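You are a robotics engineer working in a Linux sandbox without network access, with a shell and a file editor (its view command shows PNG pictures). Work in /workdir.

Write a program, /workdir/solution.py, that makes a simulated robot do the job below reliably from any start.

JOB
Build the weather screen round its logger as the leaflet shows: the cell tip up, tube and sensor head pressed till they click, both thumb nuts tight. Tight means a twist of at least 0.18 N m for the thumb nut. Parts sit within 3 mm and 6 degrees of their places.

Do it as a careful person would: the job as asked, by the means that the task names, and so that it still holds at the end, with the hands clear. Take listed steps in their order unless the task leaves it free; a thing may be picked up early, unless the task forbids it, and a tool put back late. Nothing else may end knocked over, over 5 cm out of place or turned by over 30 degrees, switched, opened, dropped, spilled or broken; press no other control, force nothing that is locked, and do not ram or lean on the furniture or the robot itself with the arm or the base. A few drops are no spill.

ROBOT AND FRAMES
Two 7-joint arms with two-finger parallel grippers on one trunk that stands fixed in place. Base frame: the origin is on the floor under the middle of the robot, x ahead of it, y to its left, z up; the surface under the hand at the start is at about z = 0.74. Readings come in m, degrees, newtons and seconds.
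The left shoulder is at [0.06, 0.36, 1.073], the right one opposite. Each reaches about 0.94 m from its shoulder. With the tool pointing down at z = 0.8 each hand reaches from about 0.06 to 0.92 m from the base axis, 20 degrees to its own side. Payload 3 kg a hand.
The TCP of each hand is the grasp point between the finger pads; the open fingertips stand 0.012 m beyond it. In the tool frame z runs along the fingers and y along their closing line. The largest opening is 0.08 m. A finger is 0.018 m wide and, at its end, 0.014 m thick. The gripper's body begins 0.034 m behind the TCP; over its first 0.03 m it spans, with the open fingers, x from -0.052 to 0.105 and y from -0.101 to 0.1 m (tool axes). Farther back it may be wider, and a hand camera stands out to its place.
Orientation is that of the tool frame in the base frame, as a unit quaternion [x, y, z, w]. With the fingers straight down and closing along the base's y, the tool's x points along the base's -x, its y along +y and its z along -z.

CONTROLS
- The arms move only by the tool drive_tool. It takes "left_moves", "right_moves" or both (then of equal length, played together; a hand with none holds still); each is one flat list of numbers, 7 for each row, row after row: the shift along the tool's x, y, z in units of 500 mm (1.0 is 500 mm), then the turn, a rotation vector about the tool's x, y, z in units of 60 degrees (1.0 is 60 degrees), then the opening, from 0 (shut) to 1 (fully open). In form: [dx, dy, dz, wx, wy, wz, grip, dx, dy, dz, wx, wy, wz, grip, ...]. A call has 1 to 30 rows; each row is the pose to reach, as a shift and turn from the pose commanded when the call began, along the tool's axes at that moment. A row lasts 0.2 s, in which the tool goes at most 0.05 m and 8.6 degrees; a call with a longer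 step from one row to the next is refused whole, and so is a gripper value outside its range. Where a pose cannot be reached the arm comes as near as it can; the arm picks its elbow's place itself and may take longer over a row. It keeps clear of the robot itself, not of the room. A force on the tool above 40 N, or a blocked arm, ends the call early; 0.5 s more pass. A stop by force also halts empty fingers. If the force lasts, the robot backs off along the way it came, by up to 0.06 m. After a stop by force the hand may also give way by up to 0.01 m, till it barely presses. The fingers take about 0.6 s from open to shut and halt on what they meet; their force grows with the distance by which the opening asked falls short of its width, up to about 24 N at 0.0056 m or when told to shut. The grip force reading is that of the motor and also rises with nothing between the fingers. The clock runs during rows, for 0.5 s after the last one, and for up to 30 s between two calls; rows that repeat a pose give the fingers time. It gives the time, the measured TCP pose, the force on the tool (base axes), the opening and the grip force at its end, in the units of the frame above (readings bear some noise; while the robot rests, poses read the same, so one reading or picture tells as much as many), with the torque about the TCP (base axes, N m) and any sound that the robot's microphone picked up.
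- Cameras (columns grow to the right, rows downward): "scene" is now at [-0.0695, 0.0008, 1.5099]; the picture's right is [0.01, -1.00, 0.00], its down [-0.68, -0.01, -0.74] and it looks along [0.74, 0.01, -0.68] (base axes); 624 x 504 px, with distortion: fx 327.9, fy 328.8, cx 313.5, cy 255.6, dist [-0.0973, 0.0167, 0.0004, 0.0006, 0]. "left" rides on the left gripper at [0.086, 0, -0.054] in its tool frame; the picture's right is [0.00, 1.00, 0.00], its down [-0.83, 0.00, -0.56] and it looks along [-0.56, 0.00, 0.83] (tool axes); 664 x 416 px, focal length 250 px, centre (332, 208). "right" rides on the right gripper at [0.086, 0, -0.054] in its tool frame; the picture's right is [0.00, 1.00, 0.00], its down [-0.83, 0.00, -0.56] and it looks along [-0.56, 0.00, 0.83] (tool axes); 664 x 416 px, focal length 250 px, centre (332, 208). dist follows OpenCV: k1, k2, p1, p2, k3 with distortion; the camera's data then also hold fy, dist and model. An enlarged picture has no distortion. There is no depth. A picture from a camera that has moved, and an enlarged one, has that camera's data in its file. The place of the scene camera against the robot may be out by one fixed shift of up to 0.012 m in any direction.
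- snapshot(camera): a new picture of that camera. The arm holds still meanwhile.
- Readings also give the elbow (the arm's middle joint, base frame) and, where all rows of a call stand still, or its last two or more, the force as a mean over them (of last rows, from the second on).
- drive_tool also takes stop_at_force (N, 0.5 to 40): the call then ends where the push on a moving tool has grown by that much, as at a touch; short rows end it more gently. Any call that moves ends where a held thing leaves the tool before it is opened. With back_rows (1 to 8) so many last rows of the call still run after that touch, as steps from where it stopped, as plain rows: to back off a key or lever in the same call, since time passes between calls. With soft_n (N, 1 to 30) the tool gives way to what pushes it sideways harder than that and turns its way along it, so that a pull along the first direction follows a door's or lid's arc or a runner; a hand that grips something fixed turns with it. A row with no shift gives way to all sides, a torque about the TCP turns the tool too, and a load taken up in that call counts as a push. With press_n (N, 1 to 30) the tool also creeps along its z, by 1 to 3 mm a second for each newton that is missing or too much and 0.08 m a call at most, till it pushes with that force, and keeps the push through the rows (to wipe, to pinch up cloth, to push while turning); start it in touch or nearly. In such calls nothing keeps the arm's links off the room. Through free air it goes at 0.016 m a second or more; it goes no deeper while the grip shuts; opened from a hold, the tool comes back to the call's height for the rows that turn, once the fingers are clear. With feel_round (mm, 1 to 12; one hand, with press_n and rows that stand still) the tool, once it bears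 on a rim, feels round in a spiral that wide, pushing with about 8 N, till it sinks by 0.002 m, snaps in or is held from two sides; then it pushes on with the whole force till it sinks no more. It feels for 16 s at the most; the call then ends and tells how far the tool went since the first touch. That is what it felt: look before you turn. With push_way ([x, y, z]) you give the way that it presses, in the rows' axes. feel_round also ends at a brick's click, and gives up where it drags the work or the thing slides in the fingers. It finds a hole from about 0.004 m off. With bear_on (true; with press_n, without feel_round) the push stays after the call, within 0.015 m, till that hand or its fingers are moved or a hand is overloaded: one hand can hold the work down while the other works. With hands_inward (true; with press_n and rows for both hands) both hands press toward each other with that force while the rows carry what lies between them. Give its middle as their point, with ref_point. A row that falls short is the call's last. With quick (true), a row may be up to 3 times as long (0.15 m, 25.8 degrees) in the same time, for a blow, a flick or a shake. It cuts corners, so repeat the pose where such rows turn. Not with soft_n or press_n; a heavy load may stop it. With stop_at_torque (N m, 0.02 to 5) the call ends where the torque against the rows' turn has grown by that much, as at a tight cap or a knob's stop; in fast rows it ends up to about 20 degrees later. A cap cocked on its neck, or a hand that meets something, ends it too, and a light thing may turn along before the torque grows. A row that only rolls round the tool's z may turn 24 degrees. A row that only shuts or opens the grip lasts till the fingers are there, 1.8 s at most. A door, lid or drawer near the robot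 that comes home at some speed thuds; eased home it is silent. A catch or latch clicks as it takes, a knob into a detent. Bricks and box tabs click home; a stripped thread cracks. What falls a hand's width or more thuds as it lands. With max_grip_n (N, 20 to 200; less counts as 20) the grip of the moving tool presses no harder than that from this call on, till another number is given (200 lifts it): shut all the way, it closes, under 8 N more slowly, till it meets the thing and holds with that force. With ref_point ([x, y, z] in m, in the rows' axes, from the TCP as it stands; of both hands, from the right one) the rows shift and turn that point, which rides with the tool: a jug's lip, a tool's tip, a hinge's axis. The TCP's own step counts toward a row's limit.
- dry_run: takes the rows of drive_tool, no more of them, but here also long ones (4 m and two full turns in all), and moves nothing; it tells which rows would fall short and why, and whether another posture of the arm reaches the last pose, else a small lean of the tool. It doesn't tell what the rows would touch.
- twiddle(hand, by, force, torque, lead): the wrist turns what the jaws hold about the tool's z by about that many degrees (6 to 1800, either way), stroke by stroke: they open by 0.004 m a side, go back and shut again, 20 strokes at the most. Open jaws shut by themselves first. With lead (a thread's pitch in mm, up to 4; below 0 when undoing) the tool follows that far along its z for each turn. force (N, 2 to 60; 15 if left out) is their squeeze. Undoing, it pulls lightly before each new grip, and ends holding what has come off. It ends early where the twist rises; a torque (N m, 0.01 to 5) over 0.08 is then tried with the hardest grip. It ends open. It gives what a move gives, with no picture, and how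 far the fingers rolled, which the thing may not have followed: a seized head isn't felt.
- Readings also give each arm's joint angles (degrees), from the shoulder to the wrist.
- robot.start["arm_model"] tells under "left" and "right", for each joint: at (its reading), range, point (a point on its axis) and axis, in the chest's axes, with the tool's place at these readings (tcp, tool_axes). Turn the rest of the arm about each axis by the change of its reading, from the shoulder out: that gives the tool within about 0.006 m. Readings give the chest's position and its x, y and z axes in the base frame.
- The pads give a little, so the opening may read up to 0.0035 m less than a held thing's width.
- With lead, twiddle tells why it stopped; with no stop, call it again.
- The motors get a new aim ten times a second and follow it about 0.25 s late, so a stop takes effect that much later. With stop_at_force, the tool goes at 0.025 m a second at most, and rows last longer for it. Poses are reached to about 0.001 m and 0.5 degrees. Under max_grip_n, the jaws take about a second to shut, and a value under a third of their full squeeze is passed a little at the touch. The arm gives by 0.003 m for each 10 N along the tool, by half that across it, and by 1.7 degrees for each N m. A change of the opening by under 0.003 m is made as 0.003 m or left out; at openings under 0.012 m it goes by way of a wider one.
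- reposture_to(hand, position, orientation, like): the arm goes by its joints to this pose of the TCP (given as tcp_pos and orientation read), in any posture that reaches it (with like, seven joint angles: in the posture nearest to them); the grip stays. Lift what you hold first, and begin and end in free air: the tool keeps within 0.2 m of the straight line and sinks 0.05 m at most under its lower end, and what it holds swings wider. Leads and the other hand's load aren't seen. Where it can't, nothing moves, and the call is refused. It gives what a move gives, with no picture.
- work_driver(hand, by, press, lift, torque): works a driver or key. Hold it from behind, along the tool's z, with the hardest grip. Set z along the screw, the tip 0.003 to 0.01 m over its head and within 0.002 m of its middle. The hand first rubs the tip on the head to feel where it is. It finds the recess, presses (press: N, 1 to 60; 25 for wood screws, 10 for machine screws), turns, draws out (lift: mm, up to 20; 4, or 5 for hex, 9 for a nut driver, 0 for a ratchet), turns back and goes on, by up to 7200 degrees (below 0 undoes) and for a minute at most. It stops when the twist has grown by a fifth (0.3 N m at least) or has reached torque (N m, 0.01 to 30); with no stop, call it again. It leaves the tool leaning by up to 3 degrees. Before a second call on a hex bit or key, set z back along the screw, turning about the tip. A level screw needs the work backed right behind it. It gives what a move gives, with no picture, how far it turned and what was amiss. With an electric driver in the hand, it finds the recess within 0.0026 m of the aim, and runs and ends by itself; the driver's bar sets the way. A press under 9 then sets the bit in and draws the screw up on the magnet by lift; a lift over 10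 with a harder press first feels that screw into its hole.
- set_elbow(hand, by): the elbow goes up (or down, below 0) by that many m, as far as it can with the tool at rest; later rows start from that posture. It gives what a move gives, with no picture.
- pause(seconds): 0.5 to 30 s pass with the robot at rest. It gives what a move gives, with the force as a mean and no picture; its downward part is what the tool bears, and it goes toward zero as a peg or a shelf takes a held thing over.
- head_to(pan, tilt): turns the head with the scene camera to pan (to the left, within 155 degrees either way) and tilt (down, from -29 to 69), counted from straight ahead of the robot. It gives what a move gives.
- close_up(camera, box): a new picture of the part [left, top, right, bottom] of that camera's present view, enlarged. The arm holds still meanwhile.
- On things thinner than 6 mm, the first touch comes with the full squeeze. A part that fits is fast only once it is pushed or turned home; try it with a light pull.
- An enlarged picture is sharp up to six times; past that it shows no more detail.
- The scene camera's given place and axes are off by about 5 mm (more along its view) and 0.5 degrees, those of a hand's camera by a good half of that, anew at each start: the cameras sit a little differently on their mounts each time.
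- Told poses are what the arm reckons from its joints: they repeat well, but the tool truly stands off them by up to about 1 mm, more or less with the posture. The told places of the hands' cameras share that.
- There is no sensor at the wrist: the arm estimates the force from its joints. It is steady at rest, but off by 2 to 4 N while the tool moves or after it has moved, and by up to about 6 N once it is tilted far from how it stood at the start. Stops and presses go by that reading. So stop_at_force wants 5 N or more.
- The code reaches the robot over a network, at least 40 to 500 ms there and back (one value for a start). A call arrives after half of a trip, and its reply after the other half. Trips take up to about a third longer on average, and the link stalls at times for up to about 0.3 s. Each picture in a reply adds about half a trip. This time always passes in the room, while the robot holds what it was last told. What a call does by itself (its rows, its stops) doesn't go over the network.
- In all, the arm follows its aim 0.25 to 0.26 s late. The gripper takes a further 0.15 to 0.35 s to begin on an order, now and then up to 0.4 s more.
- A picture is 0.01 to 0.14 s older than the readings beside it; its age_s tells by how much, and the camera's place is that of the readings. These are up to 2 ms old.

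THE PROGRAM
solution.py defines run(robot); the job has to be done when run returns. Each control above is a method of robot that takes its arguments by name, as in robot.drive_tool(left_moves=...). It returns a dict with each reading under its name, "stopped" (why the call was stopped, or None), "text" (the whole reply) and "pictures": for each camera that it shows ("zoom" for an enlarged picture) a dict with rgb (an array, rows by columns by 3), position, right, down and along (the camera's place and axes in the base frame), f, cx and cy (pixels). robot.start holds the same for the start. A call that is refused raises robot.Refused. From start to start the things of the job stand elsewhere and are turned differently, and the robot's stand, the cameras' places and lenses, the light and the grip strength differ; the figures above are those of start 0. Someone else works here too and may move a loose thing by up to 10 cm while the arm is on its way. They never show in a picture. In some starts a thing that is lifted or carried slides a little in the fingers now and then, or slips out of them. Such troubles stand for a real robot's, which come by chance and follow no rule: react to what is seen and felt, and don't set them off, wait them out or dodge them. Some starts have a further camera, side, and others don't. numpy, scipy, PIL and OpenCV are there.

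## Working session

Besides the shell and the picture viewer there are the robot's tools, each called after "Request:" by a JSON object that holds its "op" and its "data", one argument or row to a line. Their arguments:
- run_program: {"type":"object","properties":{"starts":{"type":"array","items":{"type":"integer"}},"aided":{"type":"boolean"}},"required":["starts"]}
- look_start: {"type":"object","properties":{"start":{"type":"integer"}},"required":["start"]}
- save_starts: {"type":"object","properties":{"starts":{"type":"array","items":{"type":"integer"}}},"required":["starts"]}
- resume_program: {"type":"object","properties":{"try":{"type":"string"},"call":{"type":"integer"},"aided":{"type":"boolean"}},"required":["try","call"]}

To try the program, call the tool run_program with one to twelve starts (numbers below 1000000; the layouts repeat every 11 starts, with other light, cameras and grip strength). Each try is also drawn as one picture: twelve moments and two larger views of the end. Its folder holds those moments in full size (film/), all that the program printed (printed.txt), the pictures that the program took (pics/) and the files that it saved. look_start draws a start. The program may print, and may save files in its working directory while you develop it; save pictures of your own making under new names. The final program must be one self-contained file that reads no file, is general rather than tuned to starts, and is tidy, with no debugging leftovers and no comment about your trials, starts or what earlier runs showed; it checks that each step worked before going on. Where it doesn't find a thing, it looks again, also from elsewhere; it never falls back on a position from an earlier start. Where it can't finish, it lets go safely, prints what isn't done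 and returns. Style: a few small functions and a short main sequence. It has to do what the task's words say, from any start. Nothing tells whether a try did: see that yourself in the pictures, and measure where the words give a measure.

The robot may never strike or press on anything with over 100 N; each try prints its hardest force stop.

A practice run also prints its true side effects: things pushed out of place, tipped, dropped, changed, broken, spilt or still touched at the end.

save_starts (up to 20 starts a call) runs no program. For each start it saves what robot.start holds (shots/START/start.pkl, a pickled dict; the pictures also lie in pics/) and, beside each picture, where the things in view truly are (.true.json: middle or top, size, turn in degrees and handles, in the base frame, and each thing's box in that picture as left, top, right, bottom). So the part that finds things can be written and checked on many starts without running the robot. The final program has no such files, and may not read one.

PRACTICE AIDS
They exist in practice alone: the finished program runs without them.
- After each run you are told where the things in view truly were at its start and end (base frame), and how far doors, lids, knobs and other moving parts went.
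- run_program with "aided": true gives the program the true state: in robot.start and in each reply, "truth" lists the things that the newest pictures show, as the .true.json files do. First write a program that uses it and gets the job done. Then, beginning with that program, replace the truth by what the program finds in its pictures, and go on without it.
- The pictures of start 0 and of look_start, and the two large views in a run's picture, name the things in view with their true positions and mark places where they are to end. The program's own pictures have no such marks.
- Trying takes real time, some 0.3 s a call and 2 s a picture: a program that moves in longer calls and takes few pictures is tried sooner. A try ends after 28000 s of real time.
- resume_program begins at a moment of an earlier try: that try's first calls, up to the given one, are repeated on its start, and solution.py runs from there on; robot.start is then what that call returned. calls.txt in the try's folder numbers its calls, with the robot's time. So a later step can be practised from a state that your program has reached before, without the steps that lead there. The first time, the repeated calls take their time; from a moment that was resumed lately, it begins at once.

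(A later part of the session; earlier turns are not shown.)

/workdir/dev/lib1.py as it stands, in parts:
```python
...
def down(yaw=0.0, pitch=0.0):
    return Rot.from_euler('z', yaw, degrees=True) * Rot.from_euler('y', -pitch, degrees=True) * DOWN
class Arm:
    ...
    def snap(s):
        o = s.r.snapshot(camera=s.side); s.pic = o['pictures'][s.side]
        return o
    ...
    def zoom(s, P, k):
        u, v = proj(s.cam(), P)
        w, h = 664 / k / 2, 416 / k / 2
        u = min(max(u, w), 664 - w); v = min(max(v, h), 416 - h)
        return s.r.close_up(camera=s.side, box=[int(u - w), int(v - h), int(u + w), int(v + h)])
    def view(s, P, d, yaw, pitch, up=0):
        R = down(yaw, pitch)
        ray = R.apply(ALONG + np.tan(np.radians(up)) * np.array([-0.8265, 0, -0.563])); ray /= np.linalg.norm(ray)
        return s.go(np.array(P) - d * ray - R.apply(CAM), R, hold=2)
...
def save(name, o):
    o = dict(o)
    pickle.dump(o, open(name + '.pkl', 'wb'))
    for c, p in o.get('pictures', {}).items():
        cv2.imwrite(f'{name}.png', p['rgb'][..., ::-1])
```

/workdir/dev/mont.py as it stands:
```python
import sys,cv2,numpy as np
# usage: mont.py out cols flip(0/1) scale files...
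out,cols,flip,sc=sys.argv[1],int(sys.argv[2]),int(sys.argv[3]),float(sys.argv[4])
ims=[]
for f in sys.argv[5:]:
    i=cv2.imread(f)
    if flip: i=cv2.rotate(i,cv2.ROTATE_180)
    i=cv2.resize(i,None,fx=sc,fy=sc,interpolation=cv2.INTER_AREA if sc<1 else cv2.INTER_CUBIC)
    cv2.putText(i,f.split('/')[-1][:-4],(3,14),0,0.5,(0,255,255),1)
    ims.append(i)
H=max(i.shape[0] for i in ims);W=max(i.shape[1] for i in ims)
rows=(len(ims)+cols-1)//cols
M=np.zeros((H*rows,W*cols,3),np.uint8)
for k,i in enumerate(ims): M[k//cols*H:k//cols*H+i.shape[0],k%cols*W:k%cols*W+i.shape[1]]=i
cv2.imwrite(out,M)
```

View /workdir/m1.png

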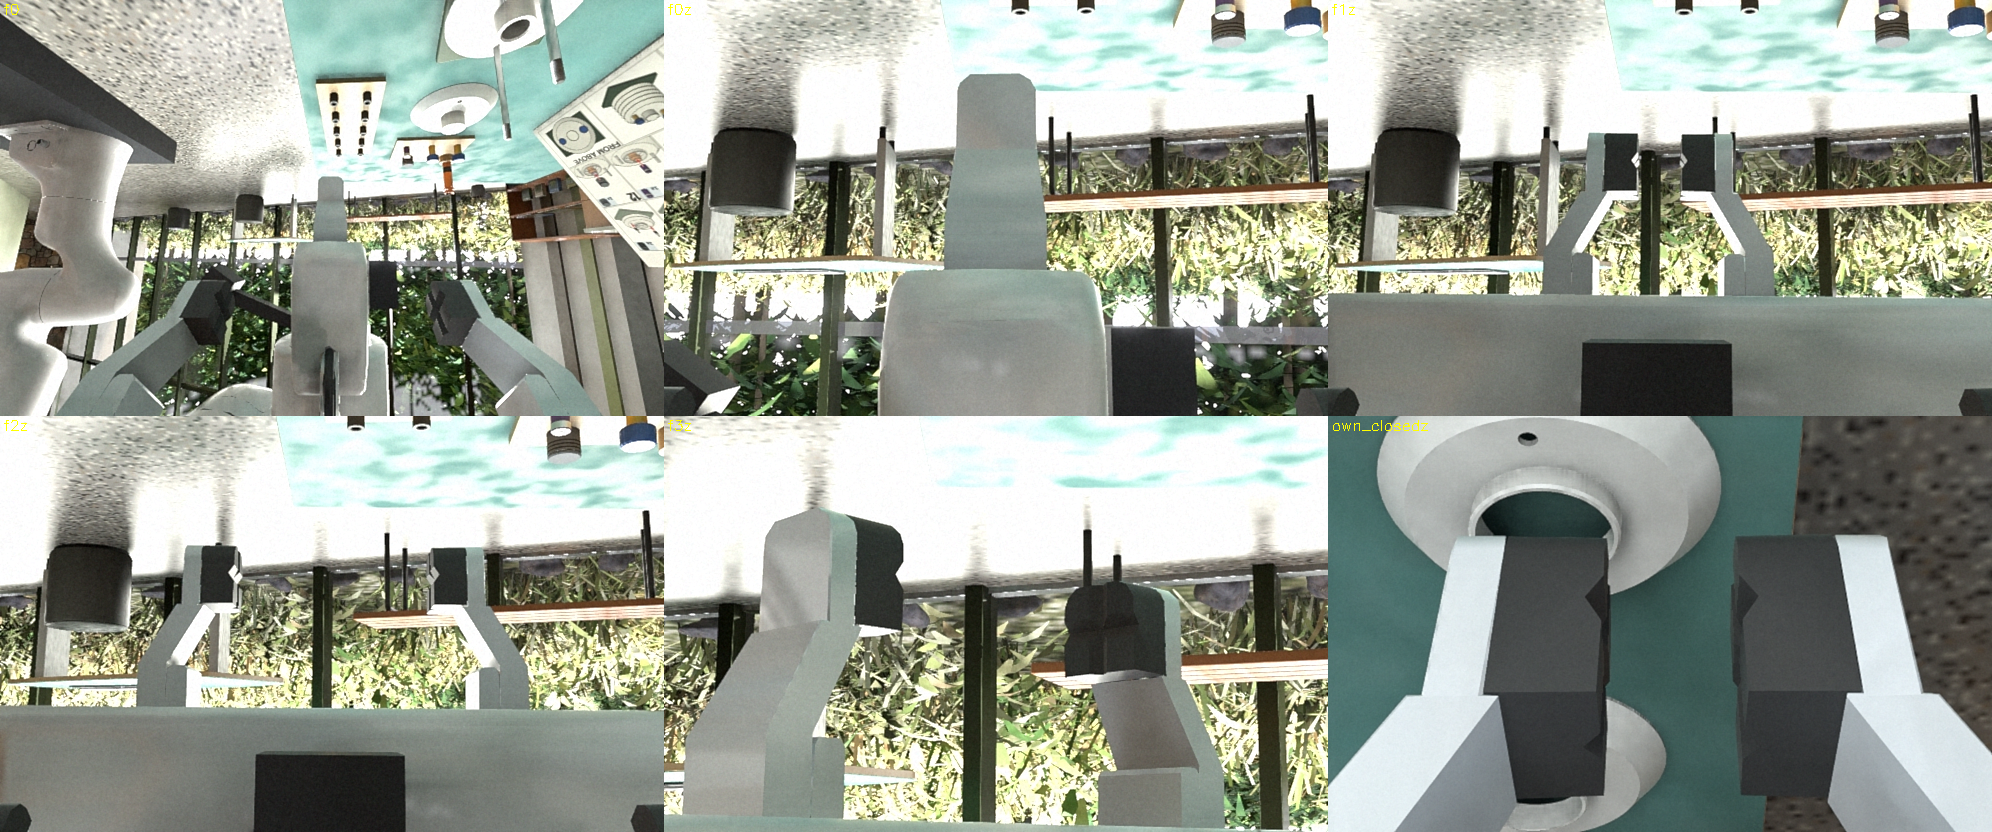

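```bash
cd /workdir && cat > dev/meas.py <<'EOF'
import pickle,numpy as np
np.set_printoptions(precision=1,suppress=True,linewidth=200)
def load(f):
    o=pickle.load(open(f,'rb')); return list(o['pictures'].values())[0]
def ray(p,u,v): 
    d=p['along']+p['right']*(u-p['cx'])/p['f']+p['down']*(v-p['cy'])/p['f']; return d/np.linalg.norm(d)
def fl(X,Y): return 664-X%664, 416-Y%416
def onz(p,uv,z): d=ray(p,*uv); return p['position']+d*(z-p['position'][2])/d[2]
def onv(p,uv,c):
    n=np.r_[c[:2]-p['position'][:2],0]; n/=np.linalg.norm(n); d=ray(p,*uv)
    P=p['position']+d*((np.r_[c[:2],0]-p['position'])@n)/(d@n)
    return np.array([(P[:2]-c[:2])@[-n[1],n[0]],P[2]])*1000
def tri(*a):
    A=0;b=0
    for p,uv in a:
        d=ray(p,*uv);M=np.eye(3)-np.outer(d,d);A=A+M;b=b+M@p['position']
    return np.linalg.solve(A,b)
if __name__=='__main__':
    D='runs/003_start0/'
    L=lambda n:load(D+n+'.pkl')
    s,u=L('baseS1'),L('baseU1')
    r1=tri((s,fl(1566,464)),(u,fl(790,450)));r2=tri((s,fl(1751,464)),(u,fl(1192,452)));print('tips',r1*1000,r2*1000,np.linalg.norm(r1-r2)*1000)
    f1=tri((s,fl(1570,689)),(u,fl(868,631)));f2=tri((s,fl(1742,690)),(u,fl(1115,631)));print('feet',f1*1000,f2*1000,np.linalg.norm(f1-f2)*1000)
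    c=(f1+f2)/2
    for xy in [(1628,647),(1687,647),(1628,689),(1544,693),(1772,695),(1562,500),(1573,500)]: print(xy,onv(s,fl(*xy),c))
    for xy in [(945,605),(1039,605),(960,605),(1028,605)]: print('sock',onz(u,fl(*xy),0.797)*1000-c*1000)
    for xy in [(831,650),(1153,650),(992,497),(992,811)]: print('disc',onz(u,fl(*xy),c[2])*1000-c*1000)
    u=L('ringU1')
    for xy,z in [((869,1054),.756),((1127,1054),.756),((859,1054),.756),((880,1054),.756),((910,1060),.763),((922,1060),.763),((1079,1060),.763),((833,1090),.756),((805,1100),.74),((1192,1100),.74)]: print('ring',xy,onz(u,fl(*xy),z)*1000)
    c=tri((L('side_cell'),fl(955,178)),(L('top_cell'),fl(294,1135)));print('cell',c*1000)
    for xy in [(903,190),(1008,190),(903,222),(907,335),(1005,335),(955,170),(938,175),(973,175),(913,178)]: print(xy,onv(L('side_cell'),fl(*xy),c))
    c=tri((L('side_head'),fl(1723,182)),(L('top_head'),fl(1026,1120)));print('head',c*1000)
    for xy in [(1632,185),(1813,192),(1621,305),(1796,312),(1723,182)]: print(xy,onv(L('side_head'),fl(*xy),c))
    c=tri((L('side_nut'),fl(299,576)),(L('top_nut'),fl(1622,1123)));print('nut',c*1000)
    for xy in [(230,580),(368,580),(232,642),(367,642),(260,660),(339,660),(263,757),(299,576)]: print(xy,onv(L('side_nut'),fl(*xy),c))
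    c=tri((L('side_tube'),fl(1001,506)),(L('top_tube'),fl(330,1393)));print('tube',c*1000)
    for xy in [(978,507),(1024,507),(971,526),(1029,526),(971,536),(975,540),(1020,542),(970,628),(1013,628),(969,656),(1011,656),(956,682),(1022,682),(956,718),(1021,718)]: print(xy,onv(L('side_tube'),fl(*xy),c))
    c=tri((L('side_nut'),fl(285,531)),(L('top_nut'),fl(1609,889)));print('nut2',c*1000)
    c=tri((L('trayT'),fl(135,179)),(L('trayU'),fl(1465,675)));print('roof',c*1000)
    for xy in [(99,182),(170,181),(106,215),(175,212)]: print(xy,onv(L('trayT'),fl(*xy),c))
EOF
python3 dev/meas.py
```

```text
tips [752.7  19.6 882.6] [775.2 -62.2 883.4] 84.89637702447519
feet [754.3  20.3 776.2] [777.9 -63.1 776.7] 86.7009855200992
(1628, 647) [ 14.5 797.9]
(1687, 647) [-15.2 798.3]
(1628, 689) [ 14.3 776.6]
(1544, 693) [ 57.8 773.7]
(1772, 695) [-58.7 774.7]
(1562, 500) [ 47.1 868.1]
(1573, 500) [ 41.8 868.1]
sock [-3.3 14.7 20.5]
sock [  5.  -14.3  20.5]
sock [-1.9 10.1 20.5]
sock [  4.1 -10.9  20.5]
disc [-21.3  50.6   0. ]
disc [  8.8 -54.7   0. ]
disc [53.  15.2  0. ]
disc [-52.5 -15.3   0. ]
ring (869, 1054) [642.7 216.5 756. ]
ring (1127, 1054) [650.  131.3 756. ]
ring (859, 1054) [642.4 219.8 756. ]
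ring (880, 1054) [643.  212.9 756. ]
ring (910, 1060) [640.9 201.2 763. ]
ring (922, 1060) [641.2 197.4 763. ]
ring (1079, 1060) [645.5 147.9 763. ]
ring (833, 1090) [631.2 225.3 756. ]
ring (805, 1100) [628.9 239.3 740. ]
ring (1192, 1100) [640.2 106.4 740. ]
cell [ 771.4 -359.1  776.6]
(903, 190) [  7.5 774.8]
(1008, 190) [ -7.4 774.7]
(903, 222) [  7.6 769.9]
(907, 335) [  7.4 751.5]
(1005, 335) [ -7.3 751.4]
(955, 170) [  0.1 777.8]
(938, 175) [  2.5 777. ]
(973, 175) [ -2.4 777. ]
(913, 178) [  6.  776.6]
head [ 791.4 -418.5  775.3]
(1632, 185) [ 13.2 773.3]
(1813, 192) [-14.1 775.3]
(1621, 305) [ 13.  751.4]
(1796, 312) [-14.6 754.7]
(1723, 182) [ -0.8 775.4]
nut [ 825.4 -354.7  789.9]
(230, 580) [ 13.3 789.3]
(368, 580) [-12.5 789.1]
(232, 642) [ 13.4 777.4]
(367, 642) [-12.5 777.2]
(260, 660) [  8.1 773.8]
(339, 660) [ -7.1 773.6]
(263, 757) [  8.1 753.7]
(299, 576) [  0.4 790. ]
tube [ 879.4 -409.2  849.3]
(978, 507) [  9.3 849.1]
(1024, 507) [-10.3 848.7]
(971, 526) [ 11.9 841.5]
(1029, 526) [-13.1 841.2]
(971, 536) [ 11.7 837.5]
(975, 540) [  9.8 835.8]
(1020, 542) [ -9.8 834.8]
(970, 628) [  9.9 797.4]
(1013, 628) [-10.  797.8]
(969, 656) [  9.6 784.2]
(1011, 656) [-10.2 784.8]
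(956, 682) [ 15.2 771.2]
(1022, 682) [-16.4 772.5]
(956, 718) [ 14.4 752.7]
(1021, 718) [-17.5 754.5]
nut2 [ 878.5 -349.7  790.6]
roof [ 807.4 -225.8  782.7]
(99, 182) [ 19.5 784.2]
(170, 181) [-18.8 778.7]
(106, 215) [ 21.5 761.8]
(175, 212) [-17.3 754.4]
```

```bash
cd /workdir && cat > dev/fit0.py <<'EOF'
import pickle,numpy as np,cv2
from scipy.optimize import least_squares
from scipy.spatial.transform import Rotation as Rot
np.set_printoptions(precision=2,suppress=True,linewidth=200)
def load(f):
    o=pickle.load(open(f,'rb')); p=dict(list(o['pictures'].values())[0])
    p['img']=cv2.GaussianBlur(p['rgb'].astype(np.float32),(0,0),0.7); p['A']=np.array([p['right'],p['down'],p['along']]); p['name']=f.split('/')[-1][:-4]
    u,_,vt=np.linalg.svd(p['A']); p['A']=u@vt
    return p
def camera(p,m):
    return p['position']+m[:3]@p['A'], Rot.from_rotvec(m[3:6]).as_matrix().T@p['A']
def proj(p,m,P):
    c,A=camera(p,m); q=(P-c)@A.T
    return q[:,:2]/q[:,2:]*p['f']*(1+(m[6] if len(m)>6 else 0))+[p['cx']-.5,p['cy']-.5]
def rim(eye,r,z,at=(0,0),arc=(0,180),n=40):
    a0=np.arctan2(eye[1]-at[1],eye[0]-at[0]); h=np.radians(np.linspace(arc[0],arc[1],n//2)); a=a0+np.r_[h,-h]
    O=np.c_[np.cos(a),np.sin(a),0*a]; return O*r+[at[0],at[1],z], np.c_[-O[:,1],O[:,0],0*a], O
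def wall(eye,r,z0,z1,at=(0,0),n=12):
    a0=np.arctan2(eye[1]-at[1],eye[0]-at[0]); h=np.arccos(r/np.hypot(eye[1]-at[1],eye[0]-at[0])); a=a0+np.repeat([h,-h],n)
    O=np.c_[np.cos(a),np.sin(a),0*a]; return O*r+np.c_[0*a+at[0],0*a+at[1],np.tile(np.linspace(z0,z1,n),2)], np.tile([0,0,1.],(2*n,1)), O
def search(p,uv,nrm,W):
    s=np.arange(-W-1,W+1.01,.5); t=np.c_[-nrm[:,1],nrm[:,0]]
    prof=0
    for k in(-1.5,0,1.5):
        g=(uv+k*t)[:,None]+s[None,:,None]*nrm[:,None]
        prof=prof+cv2.remap(p['img'],g[...,0].astype(np.float32),g[...,1].astype(np.float32),cv2.INTER_CUBIC,borderMode=cv2.BORDER_REPLICATE)/3
    G=np.linalg.norm(prof[:,2:]-prof[:,:-2],axis=2); s=s[1:-1]
    pk=(G[:,1:-1]>=G[:,2:])&(G[:,1:-1]>=G[:,:-2])
    k=np.argmax(G[:,1:-1]*pk*np.exp(-.5*(s[1:-1]/(.7*W))**2),1)+1; i=np.arange(len(uv))
    a,b,c=G[i,k-1],G[i,k],G[i,k+1]
    d=s[k]+.5*np.clip(.5*(a-c)/np.minimum(a-2*b+c,-1e-6),-1,1)
    H,Wd=p['img'].shape[:2]
    ok=(b>6)&pk[i,k-1]&(uv[:,0]>3)&(uv[:,0]<Wd-4)&(uv[:,1]>3)&(uv[:,1]<H-4)
    return uv+d[:,None]*nrm,ok
def fit(pics,model,x,free,mount,Ws=(12,8,5,3,2,2)):
    """model(x,eye)->list of (P,T,O) in world; x dict; mount(x,p)->m"""
    x=dict(x)
    def pts(x,p):
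        m=mount(x,p); parts=model(x,camera(p,m)[0],p); P=np.vstack([q[0] for q in parts]); return m,P,np.vstack([q[1] for q in parts])
    for W in Ws:
        obs=[]
        for p in pics:
            m,P,T=pts(x,p); uv=proj(p,m,P); t=proj(p,m,P+1e-4*T)-uv; t/=np.linalg.norm(t,axis=1)[:,None]; n=np.c_[t[:,1],-t[:,0]]
            e,ok=search(p,uv,n,W); obs.append((e,n,ok))
        def res(v):
            y={**x,**dict(zip(free,v))}; out=[]
            for p,(e,n,ok) in zip(pics,obs):
                m,P,T=pts(y,p); out.append(((proj(p,m,P)-e)*n).sum(1)[ok])
            return np.concatenate(out)
        r=least_squares(res,[x[k] for k in free],loss='cauchy',f_scale=max(.4,W/5),x_scale=1e-3,max_nfev=15)
        x.update(zip(free,r.x))
    print('median res',np.median(abs(r.fun)),len(r.fun))
    return x
def draw(pics,model,x,mount,out,cols=3,sc=1):
    ims=[]
    for p in pics:
        m=mount(x,p); im=cv2.resize(p['rgb'][...,::-1],None,fx=sc,fy=sc,interpolation=cv2.INTER_CUBIC)
        for u,v in proj(p,m,np.vstack([q[0] for q in model(x,camera(p,m)[0],p)])):
            cv2.circle(im,(int(((u+.5)*sc-.5)*16),int(((v+.5)*sc-.5)*16)),14,(0,0,255),-1,cv2.LINE_AA,4)
        ims.append(cv2.resize(cv2.rotate(im,cv2.ROTATE_180),(int(664*sc),int(416*sc))))
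    while len(ims)%cols: ims.append(ims[0]*0)
    cv2.imwrite(out,np.vstack([np.hstack(ims[i:i+cols]) for i in range(0,len(ims),cols)]))
MK=['m%d'%i for i in range(7)]
def mount(x,p): return np.array([x[k] for k in MK])
def show(x): print({k:round(float(v)*1000,2) for k,v in x.items()})
EOF
cat > dev/m_base.py <<'EOF'
from fit0 import *
def base(x,eye,p):
    c=np.array([x['x'],x['y']]); u=np.array([np.cos(x['a']),np.sin(x['a'])])*x['s']
    return [rim(eye,x['Rd'],x['zd'],c,(100,180),60), rim(eye,x['Rd2'],x['zd2'],c,(0,70),60), wall(eye,x['rs'],x['zd']+.004,x['zs']-.004,c,6), rim(eye,x['ri'],x['zs'],c,(0,70),24),
      wall(eye,x['rr'],.785,.855,c+u),wall(eye,x['rr'],.785,.855,c-u)]
for side in('right','left'):
    pics=[load(f'../runs/005_start0/bz_{side}{k}.pkl') for k in range(8)]
    x=dict(x=.764,y=-.023,a=np.radians(-74),s=.043,Rd=.056,zd=.772,Rd2=.056,zd2=.770,rs=.0145,zs=.794,ri=.0105,rr=.0025,**{k:0. for k in MK})
    x=fit(pics,base,x,['x','y','a']+MK[:6],mount,(14,10,8,6))
    x=fit(pics,base,x,[k for k in x if k!='m6'],mount,(6,4,3,2,2)); show(x)
    pickle.dump(x,open(f'base_{side}.pkl','wb'))
    if side=='right': draw(pics[:6],base,x,mount,'../m1.png')
    x=fit(pics,base,x,[k for k in x],mount,(2,2)); show(x)
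EOF
cd dev; time python3 m_base.py
```

```text
median res 0.46820985973444196 1618
median res 0.25676480888060904 1589
{'x': 763.31, 'y': -22.33, 'a': -1293.53, 's': 43.02, 'Rd': 55.69, 'zd': 770.51, 'Rd2': 56.1, 'zd2': 768.73, 'rs': 15.07, 'zs': 792.68, 'ri': 11.05, 'rr': 2.94, 'm0': -0.65, 'm1': -4.02, 'm2': 0.27, 'm3': 5.7, 'm4': 1.92, 'm5': 2.84, 'm6': 0.0}
median res 0.2589262647725374 1589
{'x': 763.26, 'y': -22.35, 'a': -1293.97, 's': 44.04, 'Rd': 57.38, 'zd': 769.3, 'Rd2': 57.61, 'zd2': 768.04, 'rs': 15.47, 'zs': 792.22, 'ri': 11.35, 'rr': 3.0, 'm0': -0.64, 'm1': -4.2, 'm2': -0.33, 'm3': 5.71, 'm4': 1.73, 'm5': 2.84, 'm6': -21.95}
median res 0.5210323147737808 1601
median res 0.30154465978605605 1574
{'x': 763.53, 'y': -22.88, 'a': -1302.56, 's': 43.07, 'Rd': 55.98, 'zd': 770.32, 'Rd2': 56.33, 'zd2': 768.22, 'rs': 14.95, 'zs': 792.12, 'ri': 10.73, 'rr': 2.87, 'm0': 1.56, 'm1': 0.07, 'm2': -0.43, 'm3': -2.95, 'm4': -3.53, 'm5': 3.08, 'm6': 0.0}
median res 0.30116900098921573 1573
{'x': 763.53, 'y': -22.88, 'a': -1302.44, 's': 43.1, 'Rd': 56.03, 'zd': 770.29, 'Rd2': 56.37, 'zd2': 768.21, 'rs': 14.96, 'zs': 792.12, 'ri': 10.73, 'rr': 2.87, 'm0': 1.56, 'm1': 0.07, 'm2': -0.44, 'm3': -2.95, 'm4': -3.53, 'm5': 3.1, 'm6': -0.65}
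real	0m5.700s
user	0m10.521s
sys	0m0.166s
```

View /workdir/m1.png

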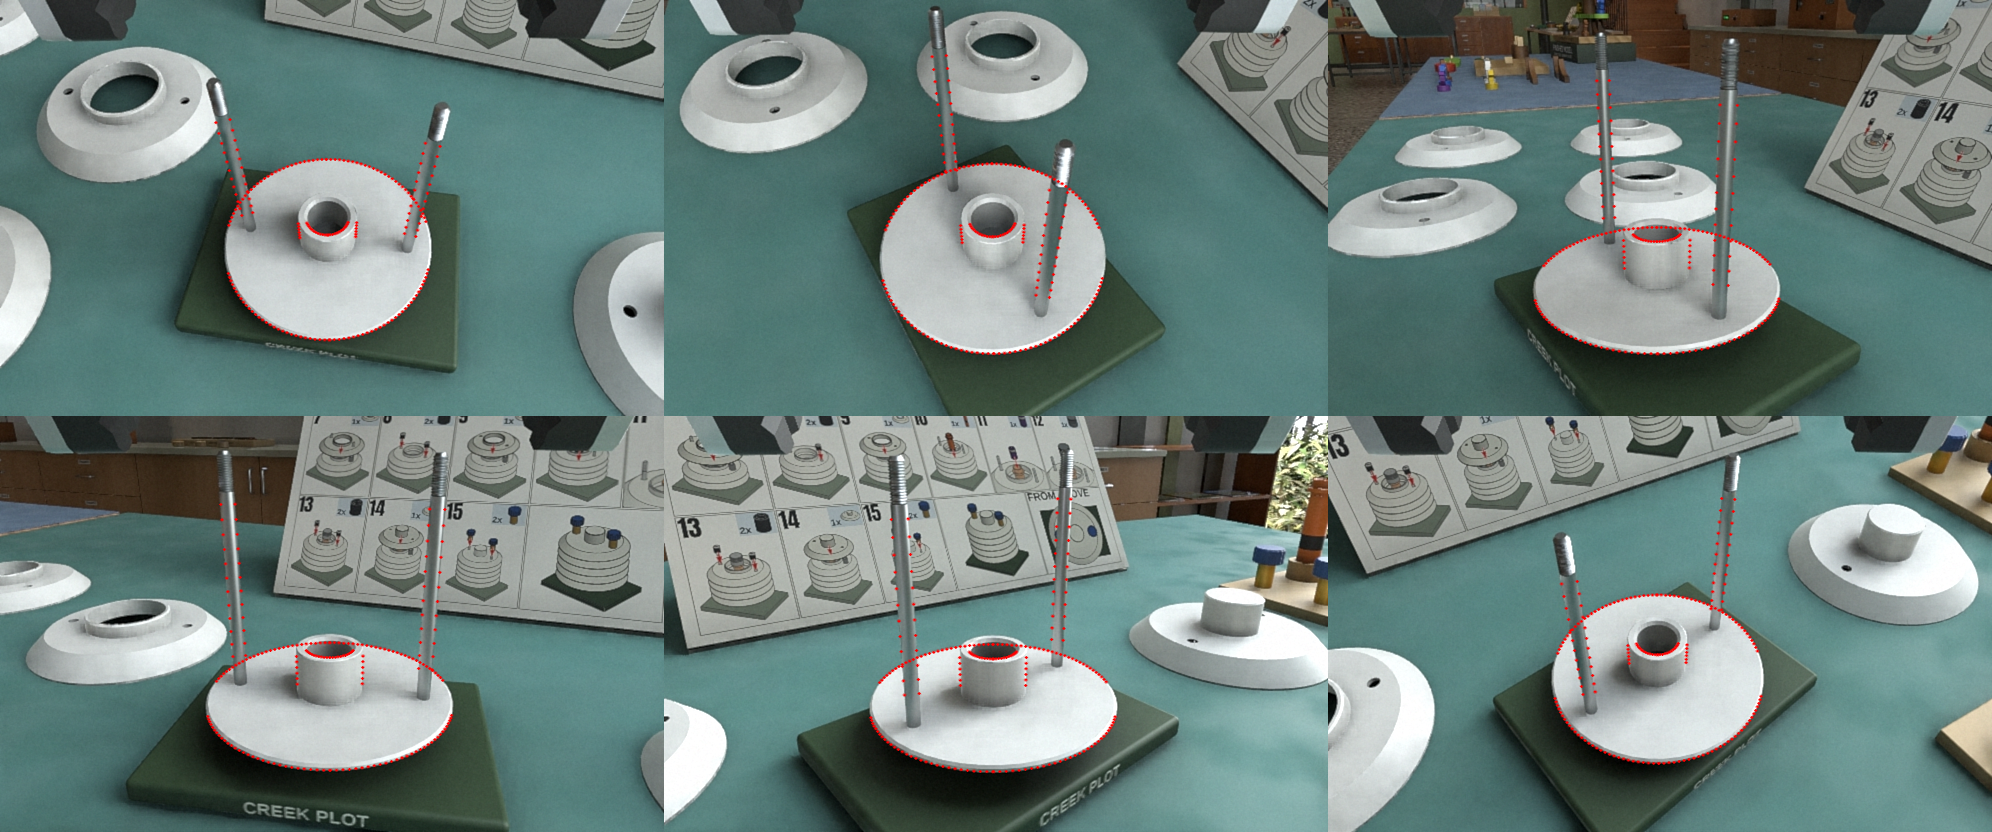

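```bash
cd /workdir/dev && cat > m_parts.py <<'EOF'
from fit0 import *
import meas
XR=pickle.load(open('base_right.pkl','rb'));XL=pickle.load(open('base_left.pkl','rb'))
MR={k:XR[k] for k in MK};ML={k:XL[k] for k in MK}
def L(n,M=MR,D='003_start0'):
    p=load(f'../runs/{D}/{n}.pkl'); p['M']=M; return p
mnt=lambda x,p:np.array([p['M'][k] for k in MK])
def go(name,pics,model,x,fixed=(),Ws=(14,10,6,4,3,3)):
    x=fit(pics,model,x,['x','y'],mnt,(25,14))
    x=fit(pics,model,x,[k for k in x if k not in fixed],mnt,Ws); print(name,end=' ');show(x); draw(pics,model,x,mnt,f'../t_{name}.png',len(pics)); return x
def cell(x,e,p):
    c=(x['x'],x['y'])
    if p['name'].startswith('top'): return [rim(e,x['r'],x['zt']-.001,c)]
    return [wall(e,x['r'],.751,.767,c),rim(e,x['r']-.0005,x['z0'],c,(0,60)),rim(e,x['r']-.0012,x['zt'],c,(150,180),10)]
go('cell',[L('side_cell'),L('top_cell')],cell,dict(x=.773,y=-.359,r=.00725,z0=.749,zt=.774))
def head(x,e,p):
    c=(x['x'],x['y'])
    if p['name'].startswith('top'): return [rim(e,x['r'],x['zt']-.001,c,(100,180))]
    return [wall(e,x['r'],.751,.769,c),rim(e,x['r']-.0002,x['z0'],c,(0,60)),rim(e,x['r']-.001,x['zt'],c,(130,180),20)]
go('head',[L('side_head'),L('top_head')],head,dict(x=.793,y=-.418,r=.0138,z0=.749,zt=.772))
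def nut(x,e,p):
    c=(x['x'],x['y'])
    if p['name'].startswith('top'): return [rim(e,x['r']-.0003,x['zt']-.001,c,(100,180))]
    return [wall(e,x['r'],.777,.784,c),wall(e,x['rs'],.755,.770,c),rim(e,x['r']-.0005,x['z1'],c,(0,60)),rim(e,x['r']-.001,x['zt'],c,(130,180),20)]
go('nut',[L('side_nut'),L('top_nut')],nut,dict(x=.827,y=-.354,r=.013,rs=.0075,z1=.773,zt=.786))
def sp(x,e,p):
    c=(x['x'],x['y'])
    return [wall(e,x['r'],.751,.763,c),rim(e,x['r']-.0003,x['z0'],c,(0,60)),rim(e,x['r']-.0005,x['zt'],c,(120,180),20)]+([rim(e,x['ri'],x['zt']-.001,c,(110,180),20)] if p['name']=='sp1' else [])
go('sp',[L('sp1'),L('sp2')],sp,dict(x=.610,y=-.276,r=.0065,ri=.0033,z0=.749,zt=.765))
def ring(x,e,p):
    c=np.array([x['x'],x['y']]); u=np.array([np.cos(x['a']),np.sin(x['a'])])*x['s']
    return [rim(e,x['R'],x['z0'],c,(0,95)),rim(e,x['R1'],x['z1'],c,(0,110)),rim(e,x['ri'],x['zc'],c,(0,75)),rim(e,x['ri'],x['zi'],c,(120,180)),rim(e,x['ro'],x['zc'],c,(0,110)),rim(e,x['rh'],x['z1'],c+u,(0,180),16),rim(e,x['rh'],x['z1'],c-u,(0,180),16)]
x0=dict(x=.648,y=.175,a=np.radians(-85),s=.043,R=.0645,z0=.74,R1=.052,z1=.756,ri=.025,ro=.028,zc=.763,zi=.754,rh=.0035)
go('ring',[L('ringU1',ML),L('ringU',ML)],ring,x0,('s','z0','zc'),(6,4,3,3))
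def cal(p):
    c,A=camera(p,mnt(0,p)); return dict(p,position=c,right=A[0],down=A[1],along=A[2])
fl,tri,onv=meas.fl,meas.tri,meas.onv
c=tri((cal(L('side_tube')),fl(1001,506)),(cal(L('top_tube')),fl(330,1393)));print('tube',c*1000)
for xy in [(978,507),(1024,507),(971,526),(1029,526),(971,536),(975,540),(1020,542),(970,628),(1013,628),(969,656),(1011,656),(956,682),(1022,682),(956,718),(1021,718)]: print(xy,onv(cal(L('side_tube')),fl(*xy),c))
s,u=cal(L('baseS1')),cal(L('baseU1'))
print(tri((s,fl(1566,464)),(u,fl(790,450)))*1000,tri((s,fl(1751,464)),(u,fl(1192,452)))*1000)
s=cal(L('ringS1',ML)); c=np.array([.631,.126])
for xy in [(1732,1012),(1949,1014),(1732,1042),(1640,1043),(1594,1098)]: print('ring',xy,onv(s,fl(*xy),c))
s=cal(L('sp'));c=np.array([.806,-.226])
for xy in [(268,20),(309,20),(270,48),(309,48),(231,63),(355,63),(238,48),(343,48)]: print('roof',xy,onv(s,fl(*xy),c))
EOF
python3 m_parts.py; cd ..; python3 -c "
import cv2,numpy as np
a=[cv2.imread(f't_{n}.png') for n in ('cell','head','nut','sp','ring')]
cv2.imwrite('m1.png',np.vstack([np.hstack([a[0][:,100:500],a[1][:,200:600],a[2][:,100:628]]),np.hstack([a[3][:,150:500],a[3][:,814:1128],a[4][:,:664]])]))"
```

```text
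median res 1.5355565521025316 114
median res 0.4269921938468062 114
cell {'x': 767.02, 'y': -359.35, 'r': 7.21, 'z0': 748.54, 'zt': 773.32}
median res 1.7572876909275856 123
median res 0.24643108601326377 123
head {'x': 787.03, 'y': -418.05, 'r': 13.38, 'z0': 749.07, 'zt': 772.18}
median res 0.8602868622036863 148
median res 0.22898009726569293 148
nut {'x': 821.76, 'y': -354.71, 'r': 12.88, 'rs': 7.49, 'z1': 772.37, 'zt': 786.05}
median res 1.9917121887606426 188
median res 0.19954252065131498 187
sp {'x': 609.24, 'y': -275.41, 'r': 7.05, 'ri': 3.43, 'z0': 749.21, 'zt': 765.23}
median res 2.776467662471893 386
median res 0.223009022859035 350
ring {'x': 646.71, 'y': 174.87, 'a': -1488.62, 's': 43.0, 'R': 67.85, 'z0': 740.0, 'R1': 54.24, 'z1': 755.38, 'ri': 25.73, 'ro': 28.65, 'zc': 763.0, 'zi': 753.44, 'rh': 3.34}
tube [ 877.8 -410.   843.8]
(978, 507) [  9.7 843.7]
(1024, 507) [ -9.9 843.2]
(971, 526) [ 12.3 836.2]
(1029, 526) [-12.6 835.7]
(971, 536) [ 12.1 832.1]
(975, 540) [ 10.2 830.4]
(1020, 542) [ -9.4 829.4]
(970, 628) [ 10.3 792. ]
(1013, 628) [ -9.5 792.4]
(969, 656) [ 10.1 778.8]
(1011, 656) [ -9.6 779.4]
(956, 682) [ 15.8 765.8]
(1022, 682) [-15.8 767.1]
(956, 718) [ 15.  747.3]
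(1021, 718) [-16.9 749.1]
[751.2  19.1 877.1] [774.  -63.5 877.5]
ring (1732, 1012) [ 28.5 762.1]
ring (1949, 1014) [-29.3 762.6]
ring (1732, 1042) [ 28.2 753.3]
ring (1640, 1043) [ 56.8 752. ]
ring (1594, 1098) [ 72.6 733.5]
roof (268, 20) [ 20.5 778. ]
roof (309, 20) [-18.5 776.1]
roof (270, 48) [ 23.5 754. ]
roof (309, 48) [-16.6 751.6]
roof (231, 63) [ 66.7 742.2]
roof (355, 63) [-67.2 733.2]
roof (238, 48) [ 55.3 755.9]
roof (343, 48) [-52.9 749.4]
```

View /workdir/m1.png

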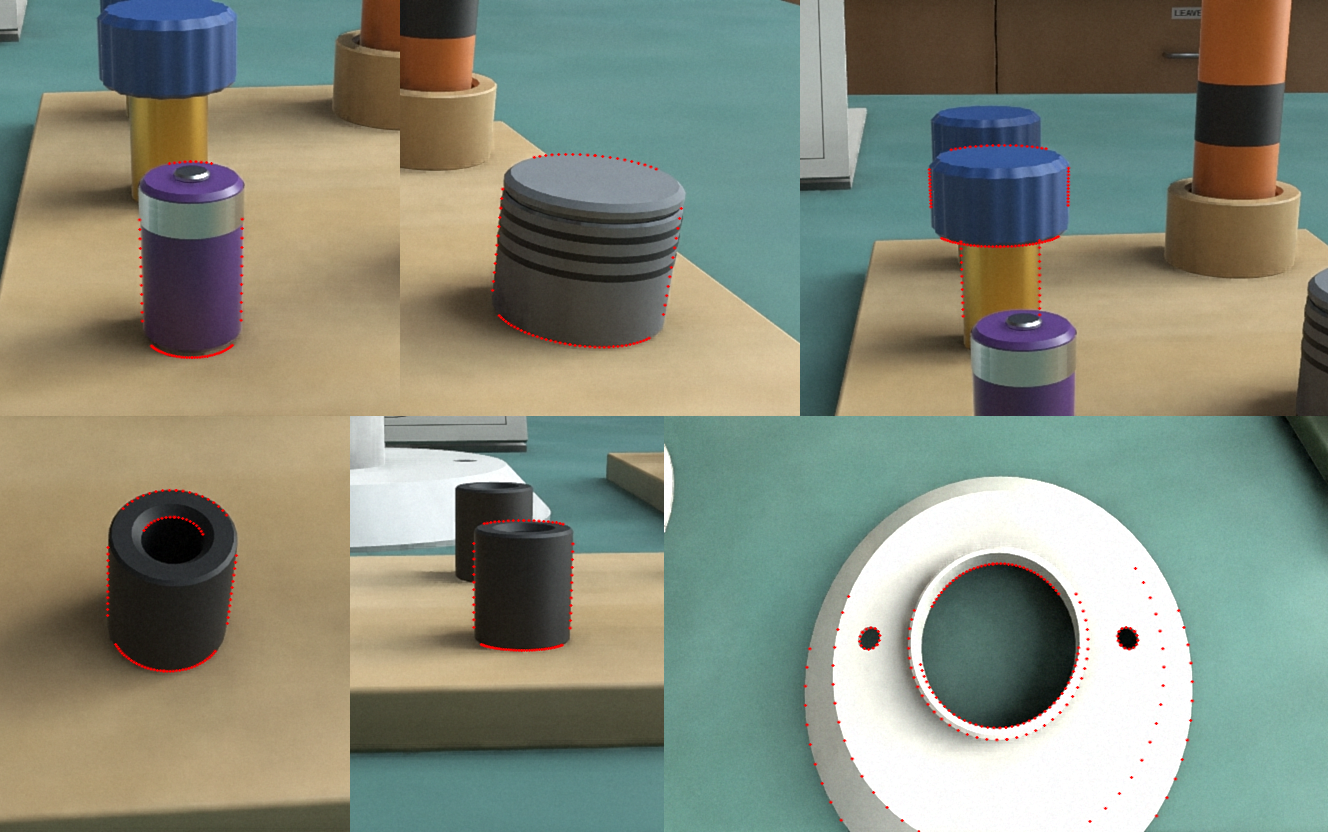

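```bash
cd /workdir && cat > dev/e4.py <<'EOF'
Z = np.array([0, 0, 1.0])
B = dict(right=np.array([0.7633, -0.0223, 0]), left=np.array([0.7635, -0.0229, 0])); BA = -74.3
U = np.array([np.cos(np.radians(BA)), np.sin(np.radians(BA)), 0]) * 0.043
def at(A, P, R, G, **kw):
    return A.go(P - R.apply(G), R, **kw)
def shot(A, name, P=None, k=1):
    o = A.snap() if P is None else A.zoom(P, k)
    save(name, {**o, 'p': A.p, 'q': A.R.as_quat()})
def spacer(A, L, xy, rod, name, yaw):
    G = np.array([0.001, 0, 0.007]); R = down(10, 20)
    P = np.array([*xy, 0.765 - 0.0045])
    at(A, P + 0.04 * Z, R, G, g=0.4); at(A, P, R, G); at(A, P, R, G); A.go(g=0); 
    at(A, P + 0.135 * Z, R, G)
    R = down(yaw, 20); T = rod + (0.8765 + 0.0115) * Z
    at(A, T + 0.008 * Z, R, G); at(A, T + 0.004 * Z, R, G)
    shot(A, name + 'a', A.p + A.R.apply([0, 0, 0.015]), 4)
    if L: shot(L, name + 'L', T, 5)
    at(A, T - 0.030 * Z, R, G, stop_at_force=6)
    shot(A, name + 'b', A.p + A.R.apply([0, 0, 0.015]), 4)
    A.go(g=0.25); A.go(A.p + 0.05 * Z)
    shot(A, name + 'c')
def run(robot):
    L, R = Arm(robot, 'left'), Arm(robot, 'right')
    L.view(B['left'] + 0.88 * Z, 0.3, -70, 40)
    spacer(R, L, (0.6092, -0.2754), B['right'] + U, 's1', 25)
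    R.go([0.66, -0.22, 0.92], down(10, 20))
    spacer(R, None, (0.6055, -0.2255), B['right'] - U, 's2', 16)
    R.go([0.55, -0.3, 0.95], down(10, 20))
    R.view(B['left'] + 0.87 * Z, 0.3, 60, 40)
    L.go([0.62, 0.175, 0.9], down(-20, 20))
    shot(L, 'r0')
EOF
cat dev/lib1.py dev/e4.py > solution.py; cat > dev/last.sh <<'EOF'
ls -d /workdir/runs/* | tail -1
EOF
```

```text
(no output)
```

Request:
{"op": "run_program", "data": {
  "starts": [0]
}}

```text
start 0: the program ran to its end; ended at 41 s after 33 calls; force stops 0; side effects: none; picture: runs/006_start0/film.png
truly, at the start (base frame, m): screen base middle [0.764, -0.023, 0.808], turned -74.0 degrees; louvre ring middle [0.648, 0.175, 0.752], turned -85.0 degrees; louvre ring middle [0.671, 0.38, 0.752], turned -109.0 degrees; louvre ring middle [0.82, 0.162, 0.752], turned -72.0 degrees; louvre ring middle [0.86, 0.354, 0.752], turned -105.0 degrees; screen roof middle [0.806, -0.226, 0.759], turned -79.0 degrees; spacer middle [0.603, -0.176, 0.757], turned -87.0 degrees; spacer middle [0.606, -0.226, 0.757], turned -87.0 degrees; spacer middle [0.61, -0.276, 0.757], turned -87.0 degrees; spacer middle [0.613, -0.326, 0.757], turned -87.0 degrees; spacer middle [0.616, -0.375, 0.757], turned -87.0 degrees; spacer middle [0.653, -0.173, 0.757], turned -87.0 degrees; spacer middle [0.656, -0.223, 0.757], turned -87.0 degrees; spacer middle [0.659, -0.273, 0.757], turned -87.0 degrees; spacer middle [0.662, -0.323, 0.757], turned -87.0 degrees; spacer middle [0.665, -0.372, 0.757], turned -87.0 degrees
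truly, at the end (base frame, m): screen base middle [0.764, -0.023, 0.808], turned -74.0 degrees; louvre ring middle [0.648, 0.175, 0.752], turned -85.0 degrees; louvre ring middle [0.671, 0.38, 0.752], turned -109.0 degrees; louvre ring middle [0.82, 0.162, 0.752], turned -72.0 degrees; louvre ring middle [0.86, 0.354, 0.752], turned -105.0 degrees; screen roof middle [0.806, -0.226, 0.759], turned -79.0 degrees; spacer middle [0.603, -0.176, 0.757], turned -87.0 degrees; spacer middle [0.752, 0.019, 0.779], turned -68.0 degrees; spacer middle [0.775, -0.064, 0.779], turned -68.0 degrees; spacer middle [0.613, -0.326, 0.757], turned -87.0 degrees; spacer middle [0.616, -0.375, 0.757], turned -87.0 degrees; spacer middle [0.653, -0.173, 0.757], turned -87.0 degrees; spacer middle [0.656, -0.223, 0.757], turned -87.0 degrees; spacer middle [0.659, -0.273, 0.757], turned -87.0 degrees; spacer middle [0.662, -0.323, 0.757], turned -87.0 degrees; spacer middle [0.665, -0.372, 0.757], turned -87.0 degrees
6 -0.0643  0.9029] err [ 0.4  0.2 -0. ] [ 0.06 -0.05  0.  ] F [ 0.4 -0.7 -2.3] w 0.0126 None []
right t 12.9 cmd [ 0.7736 -0.0643  0.8989] err [0.3 0.1 0.2] [ 0.06 -0.05  0.  ] F [-0.4  0.  -1.3] w 0.0126 None []
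right t 15.5 cmd [ 0.7736 -0.0643  0.8649] err [ 0.7 -0.3 -0. ] [-0.02 -0.18 -0.02] F [-1.9  0.2 -1.1] w 0.0126 None []
right t 17.1 cmd [ 0.7743 -0.0646  0.8649] err [0.  0.  0.3] [0.09 0.13 0.02] F [-1.3  0.1 -1.2] w 0.0197 None []
right t 18.1 cmd [ 0.7743 -0.0646  0.9152] err [-0.7 -0.5 -0.6] [0. 0. 0.] F [ 1.  -1.6 -3.9] w 0.0197 None []
right t 20.1 cmd [ 0.66 -0.22  0.92] err [-0.4  0.3  0.1] [ 0.26  0.13 -0.28] F [ 0.7  0.1 -2.1] w 0.0197 None []
right t 21.4 cmd [ 0.6041 -0.2258  0.8074] err [ 0.4 -0.   0.8] [-0.39 -0.28  0.3 ] F [ 1.3 -0.3 -1.7] w 0.0316 None []
right t 22.4 cmd [ 0.6041 -0.2258  0.7674] err [ 0.  -0.  -0.4] [ 0.11  0.25 -0.19] F [-1.2 -0.2 -1.7] w 0.0316 None []
right t 23.3 cmd [ 0.6041 -0.2258  0.7674] err [-0.5 -0.2 -0. ] [ 0.07 -0.22  0.26] F [ 0.3 -0.7 -3.3] w 0.0316 None []
right t 24.5 cmd [ 0.6036 -0.226   0.7674] err [0.1 0.2 0.1] [0. 0. 0.] F [ 1.1 -0.3 -2.7] w 0.0126 None []
right t 25.8 cmd [ 0.6041 -0.2258  0.9024] err [ 0.6  0.2 -0.3] [-0.13  0.21 -0.11] F [ 0.9 -1.1  0. ] w 0.0126 None []
right t 27.9 cmd [0.7503 0.0187 0.9029] err [-0.2 -0.1  1.1] [ 0.13 -0.1  -0.1 ] F [ 0.3 -1.5 -1.1] w 0.0126 None []
right t 28.8 cmd [0.7503 0.0187 0.8989] err [ 0.6 -0.2 -0. ] [ 0.13 -0.1  -0.1 ] F [-1.1  0.7 -2.9] w 0.0126 None []
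right t 30.3 cmd [0.7503 0.0187 0.8649] err [ 0.7 -0.1 28. ] [ 0.13 -0.1  -0.1 ] F [ 0.8 -1.  -2.5] w 0.0126 stopped in row 1 (right hand): the force on the tool changed by as much as was asked; the commanded pose now lies on the row's line, as far along as the tool got ["stopped in row 1 (right hand): the force on the tool changed by as much as was asked; the commanded pose now lies on the row's line, as far along as the tool got"]
right t 32.2 cmd [0.751  0.0186 0.8929] err [-0.1  0.1  0.1] [-0.5   0.16  0.04] F [ 1.7 -1.4 -2.4] w 0.0194 None []
right t 33.3 cmd [0.7509 0.0187 0.943 ] err [ 0.1 -1.1 -0.4] [0. 0. 0.] F [ 0.  -0.1 -2.5] w 0.0194 None []
right t 36.0 cmd [ 0.55 -0.3   0.95] err [ 0.1  0.5 -1.1] [0.4  0.15 0.21] F [ 0.7  1.1 -2.4] w 0.0194 None []
right t 38.5 cmd [ 0.6694 -0.1859  0.9653] err [ 0.5 -0.2  0.6] [-0.32 -0.11 -0.15] F [ 0.9  0.6 -1.6] w 0.0194 None []
left t 40.5 cmd [0.62  0.175 0.9  ] err [-0.2  0.3 -0.1] [-0.17 -0.19  0.22] F [-0.3 -0.3  1.5] w 0.0799 None []
```

```bash
cd /workdir/runs/006_start0; python3 ../../dev/mont.py ../../m1.png 3 1 1 s1a.png s1L.png s1b.png s2a.png s2b.png s2c.png
```

```text
(no output)
```

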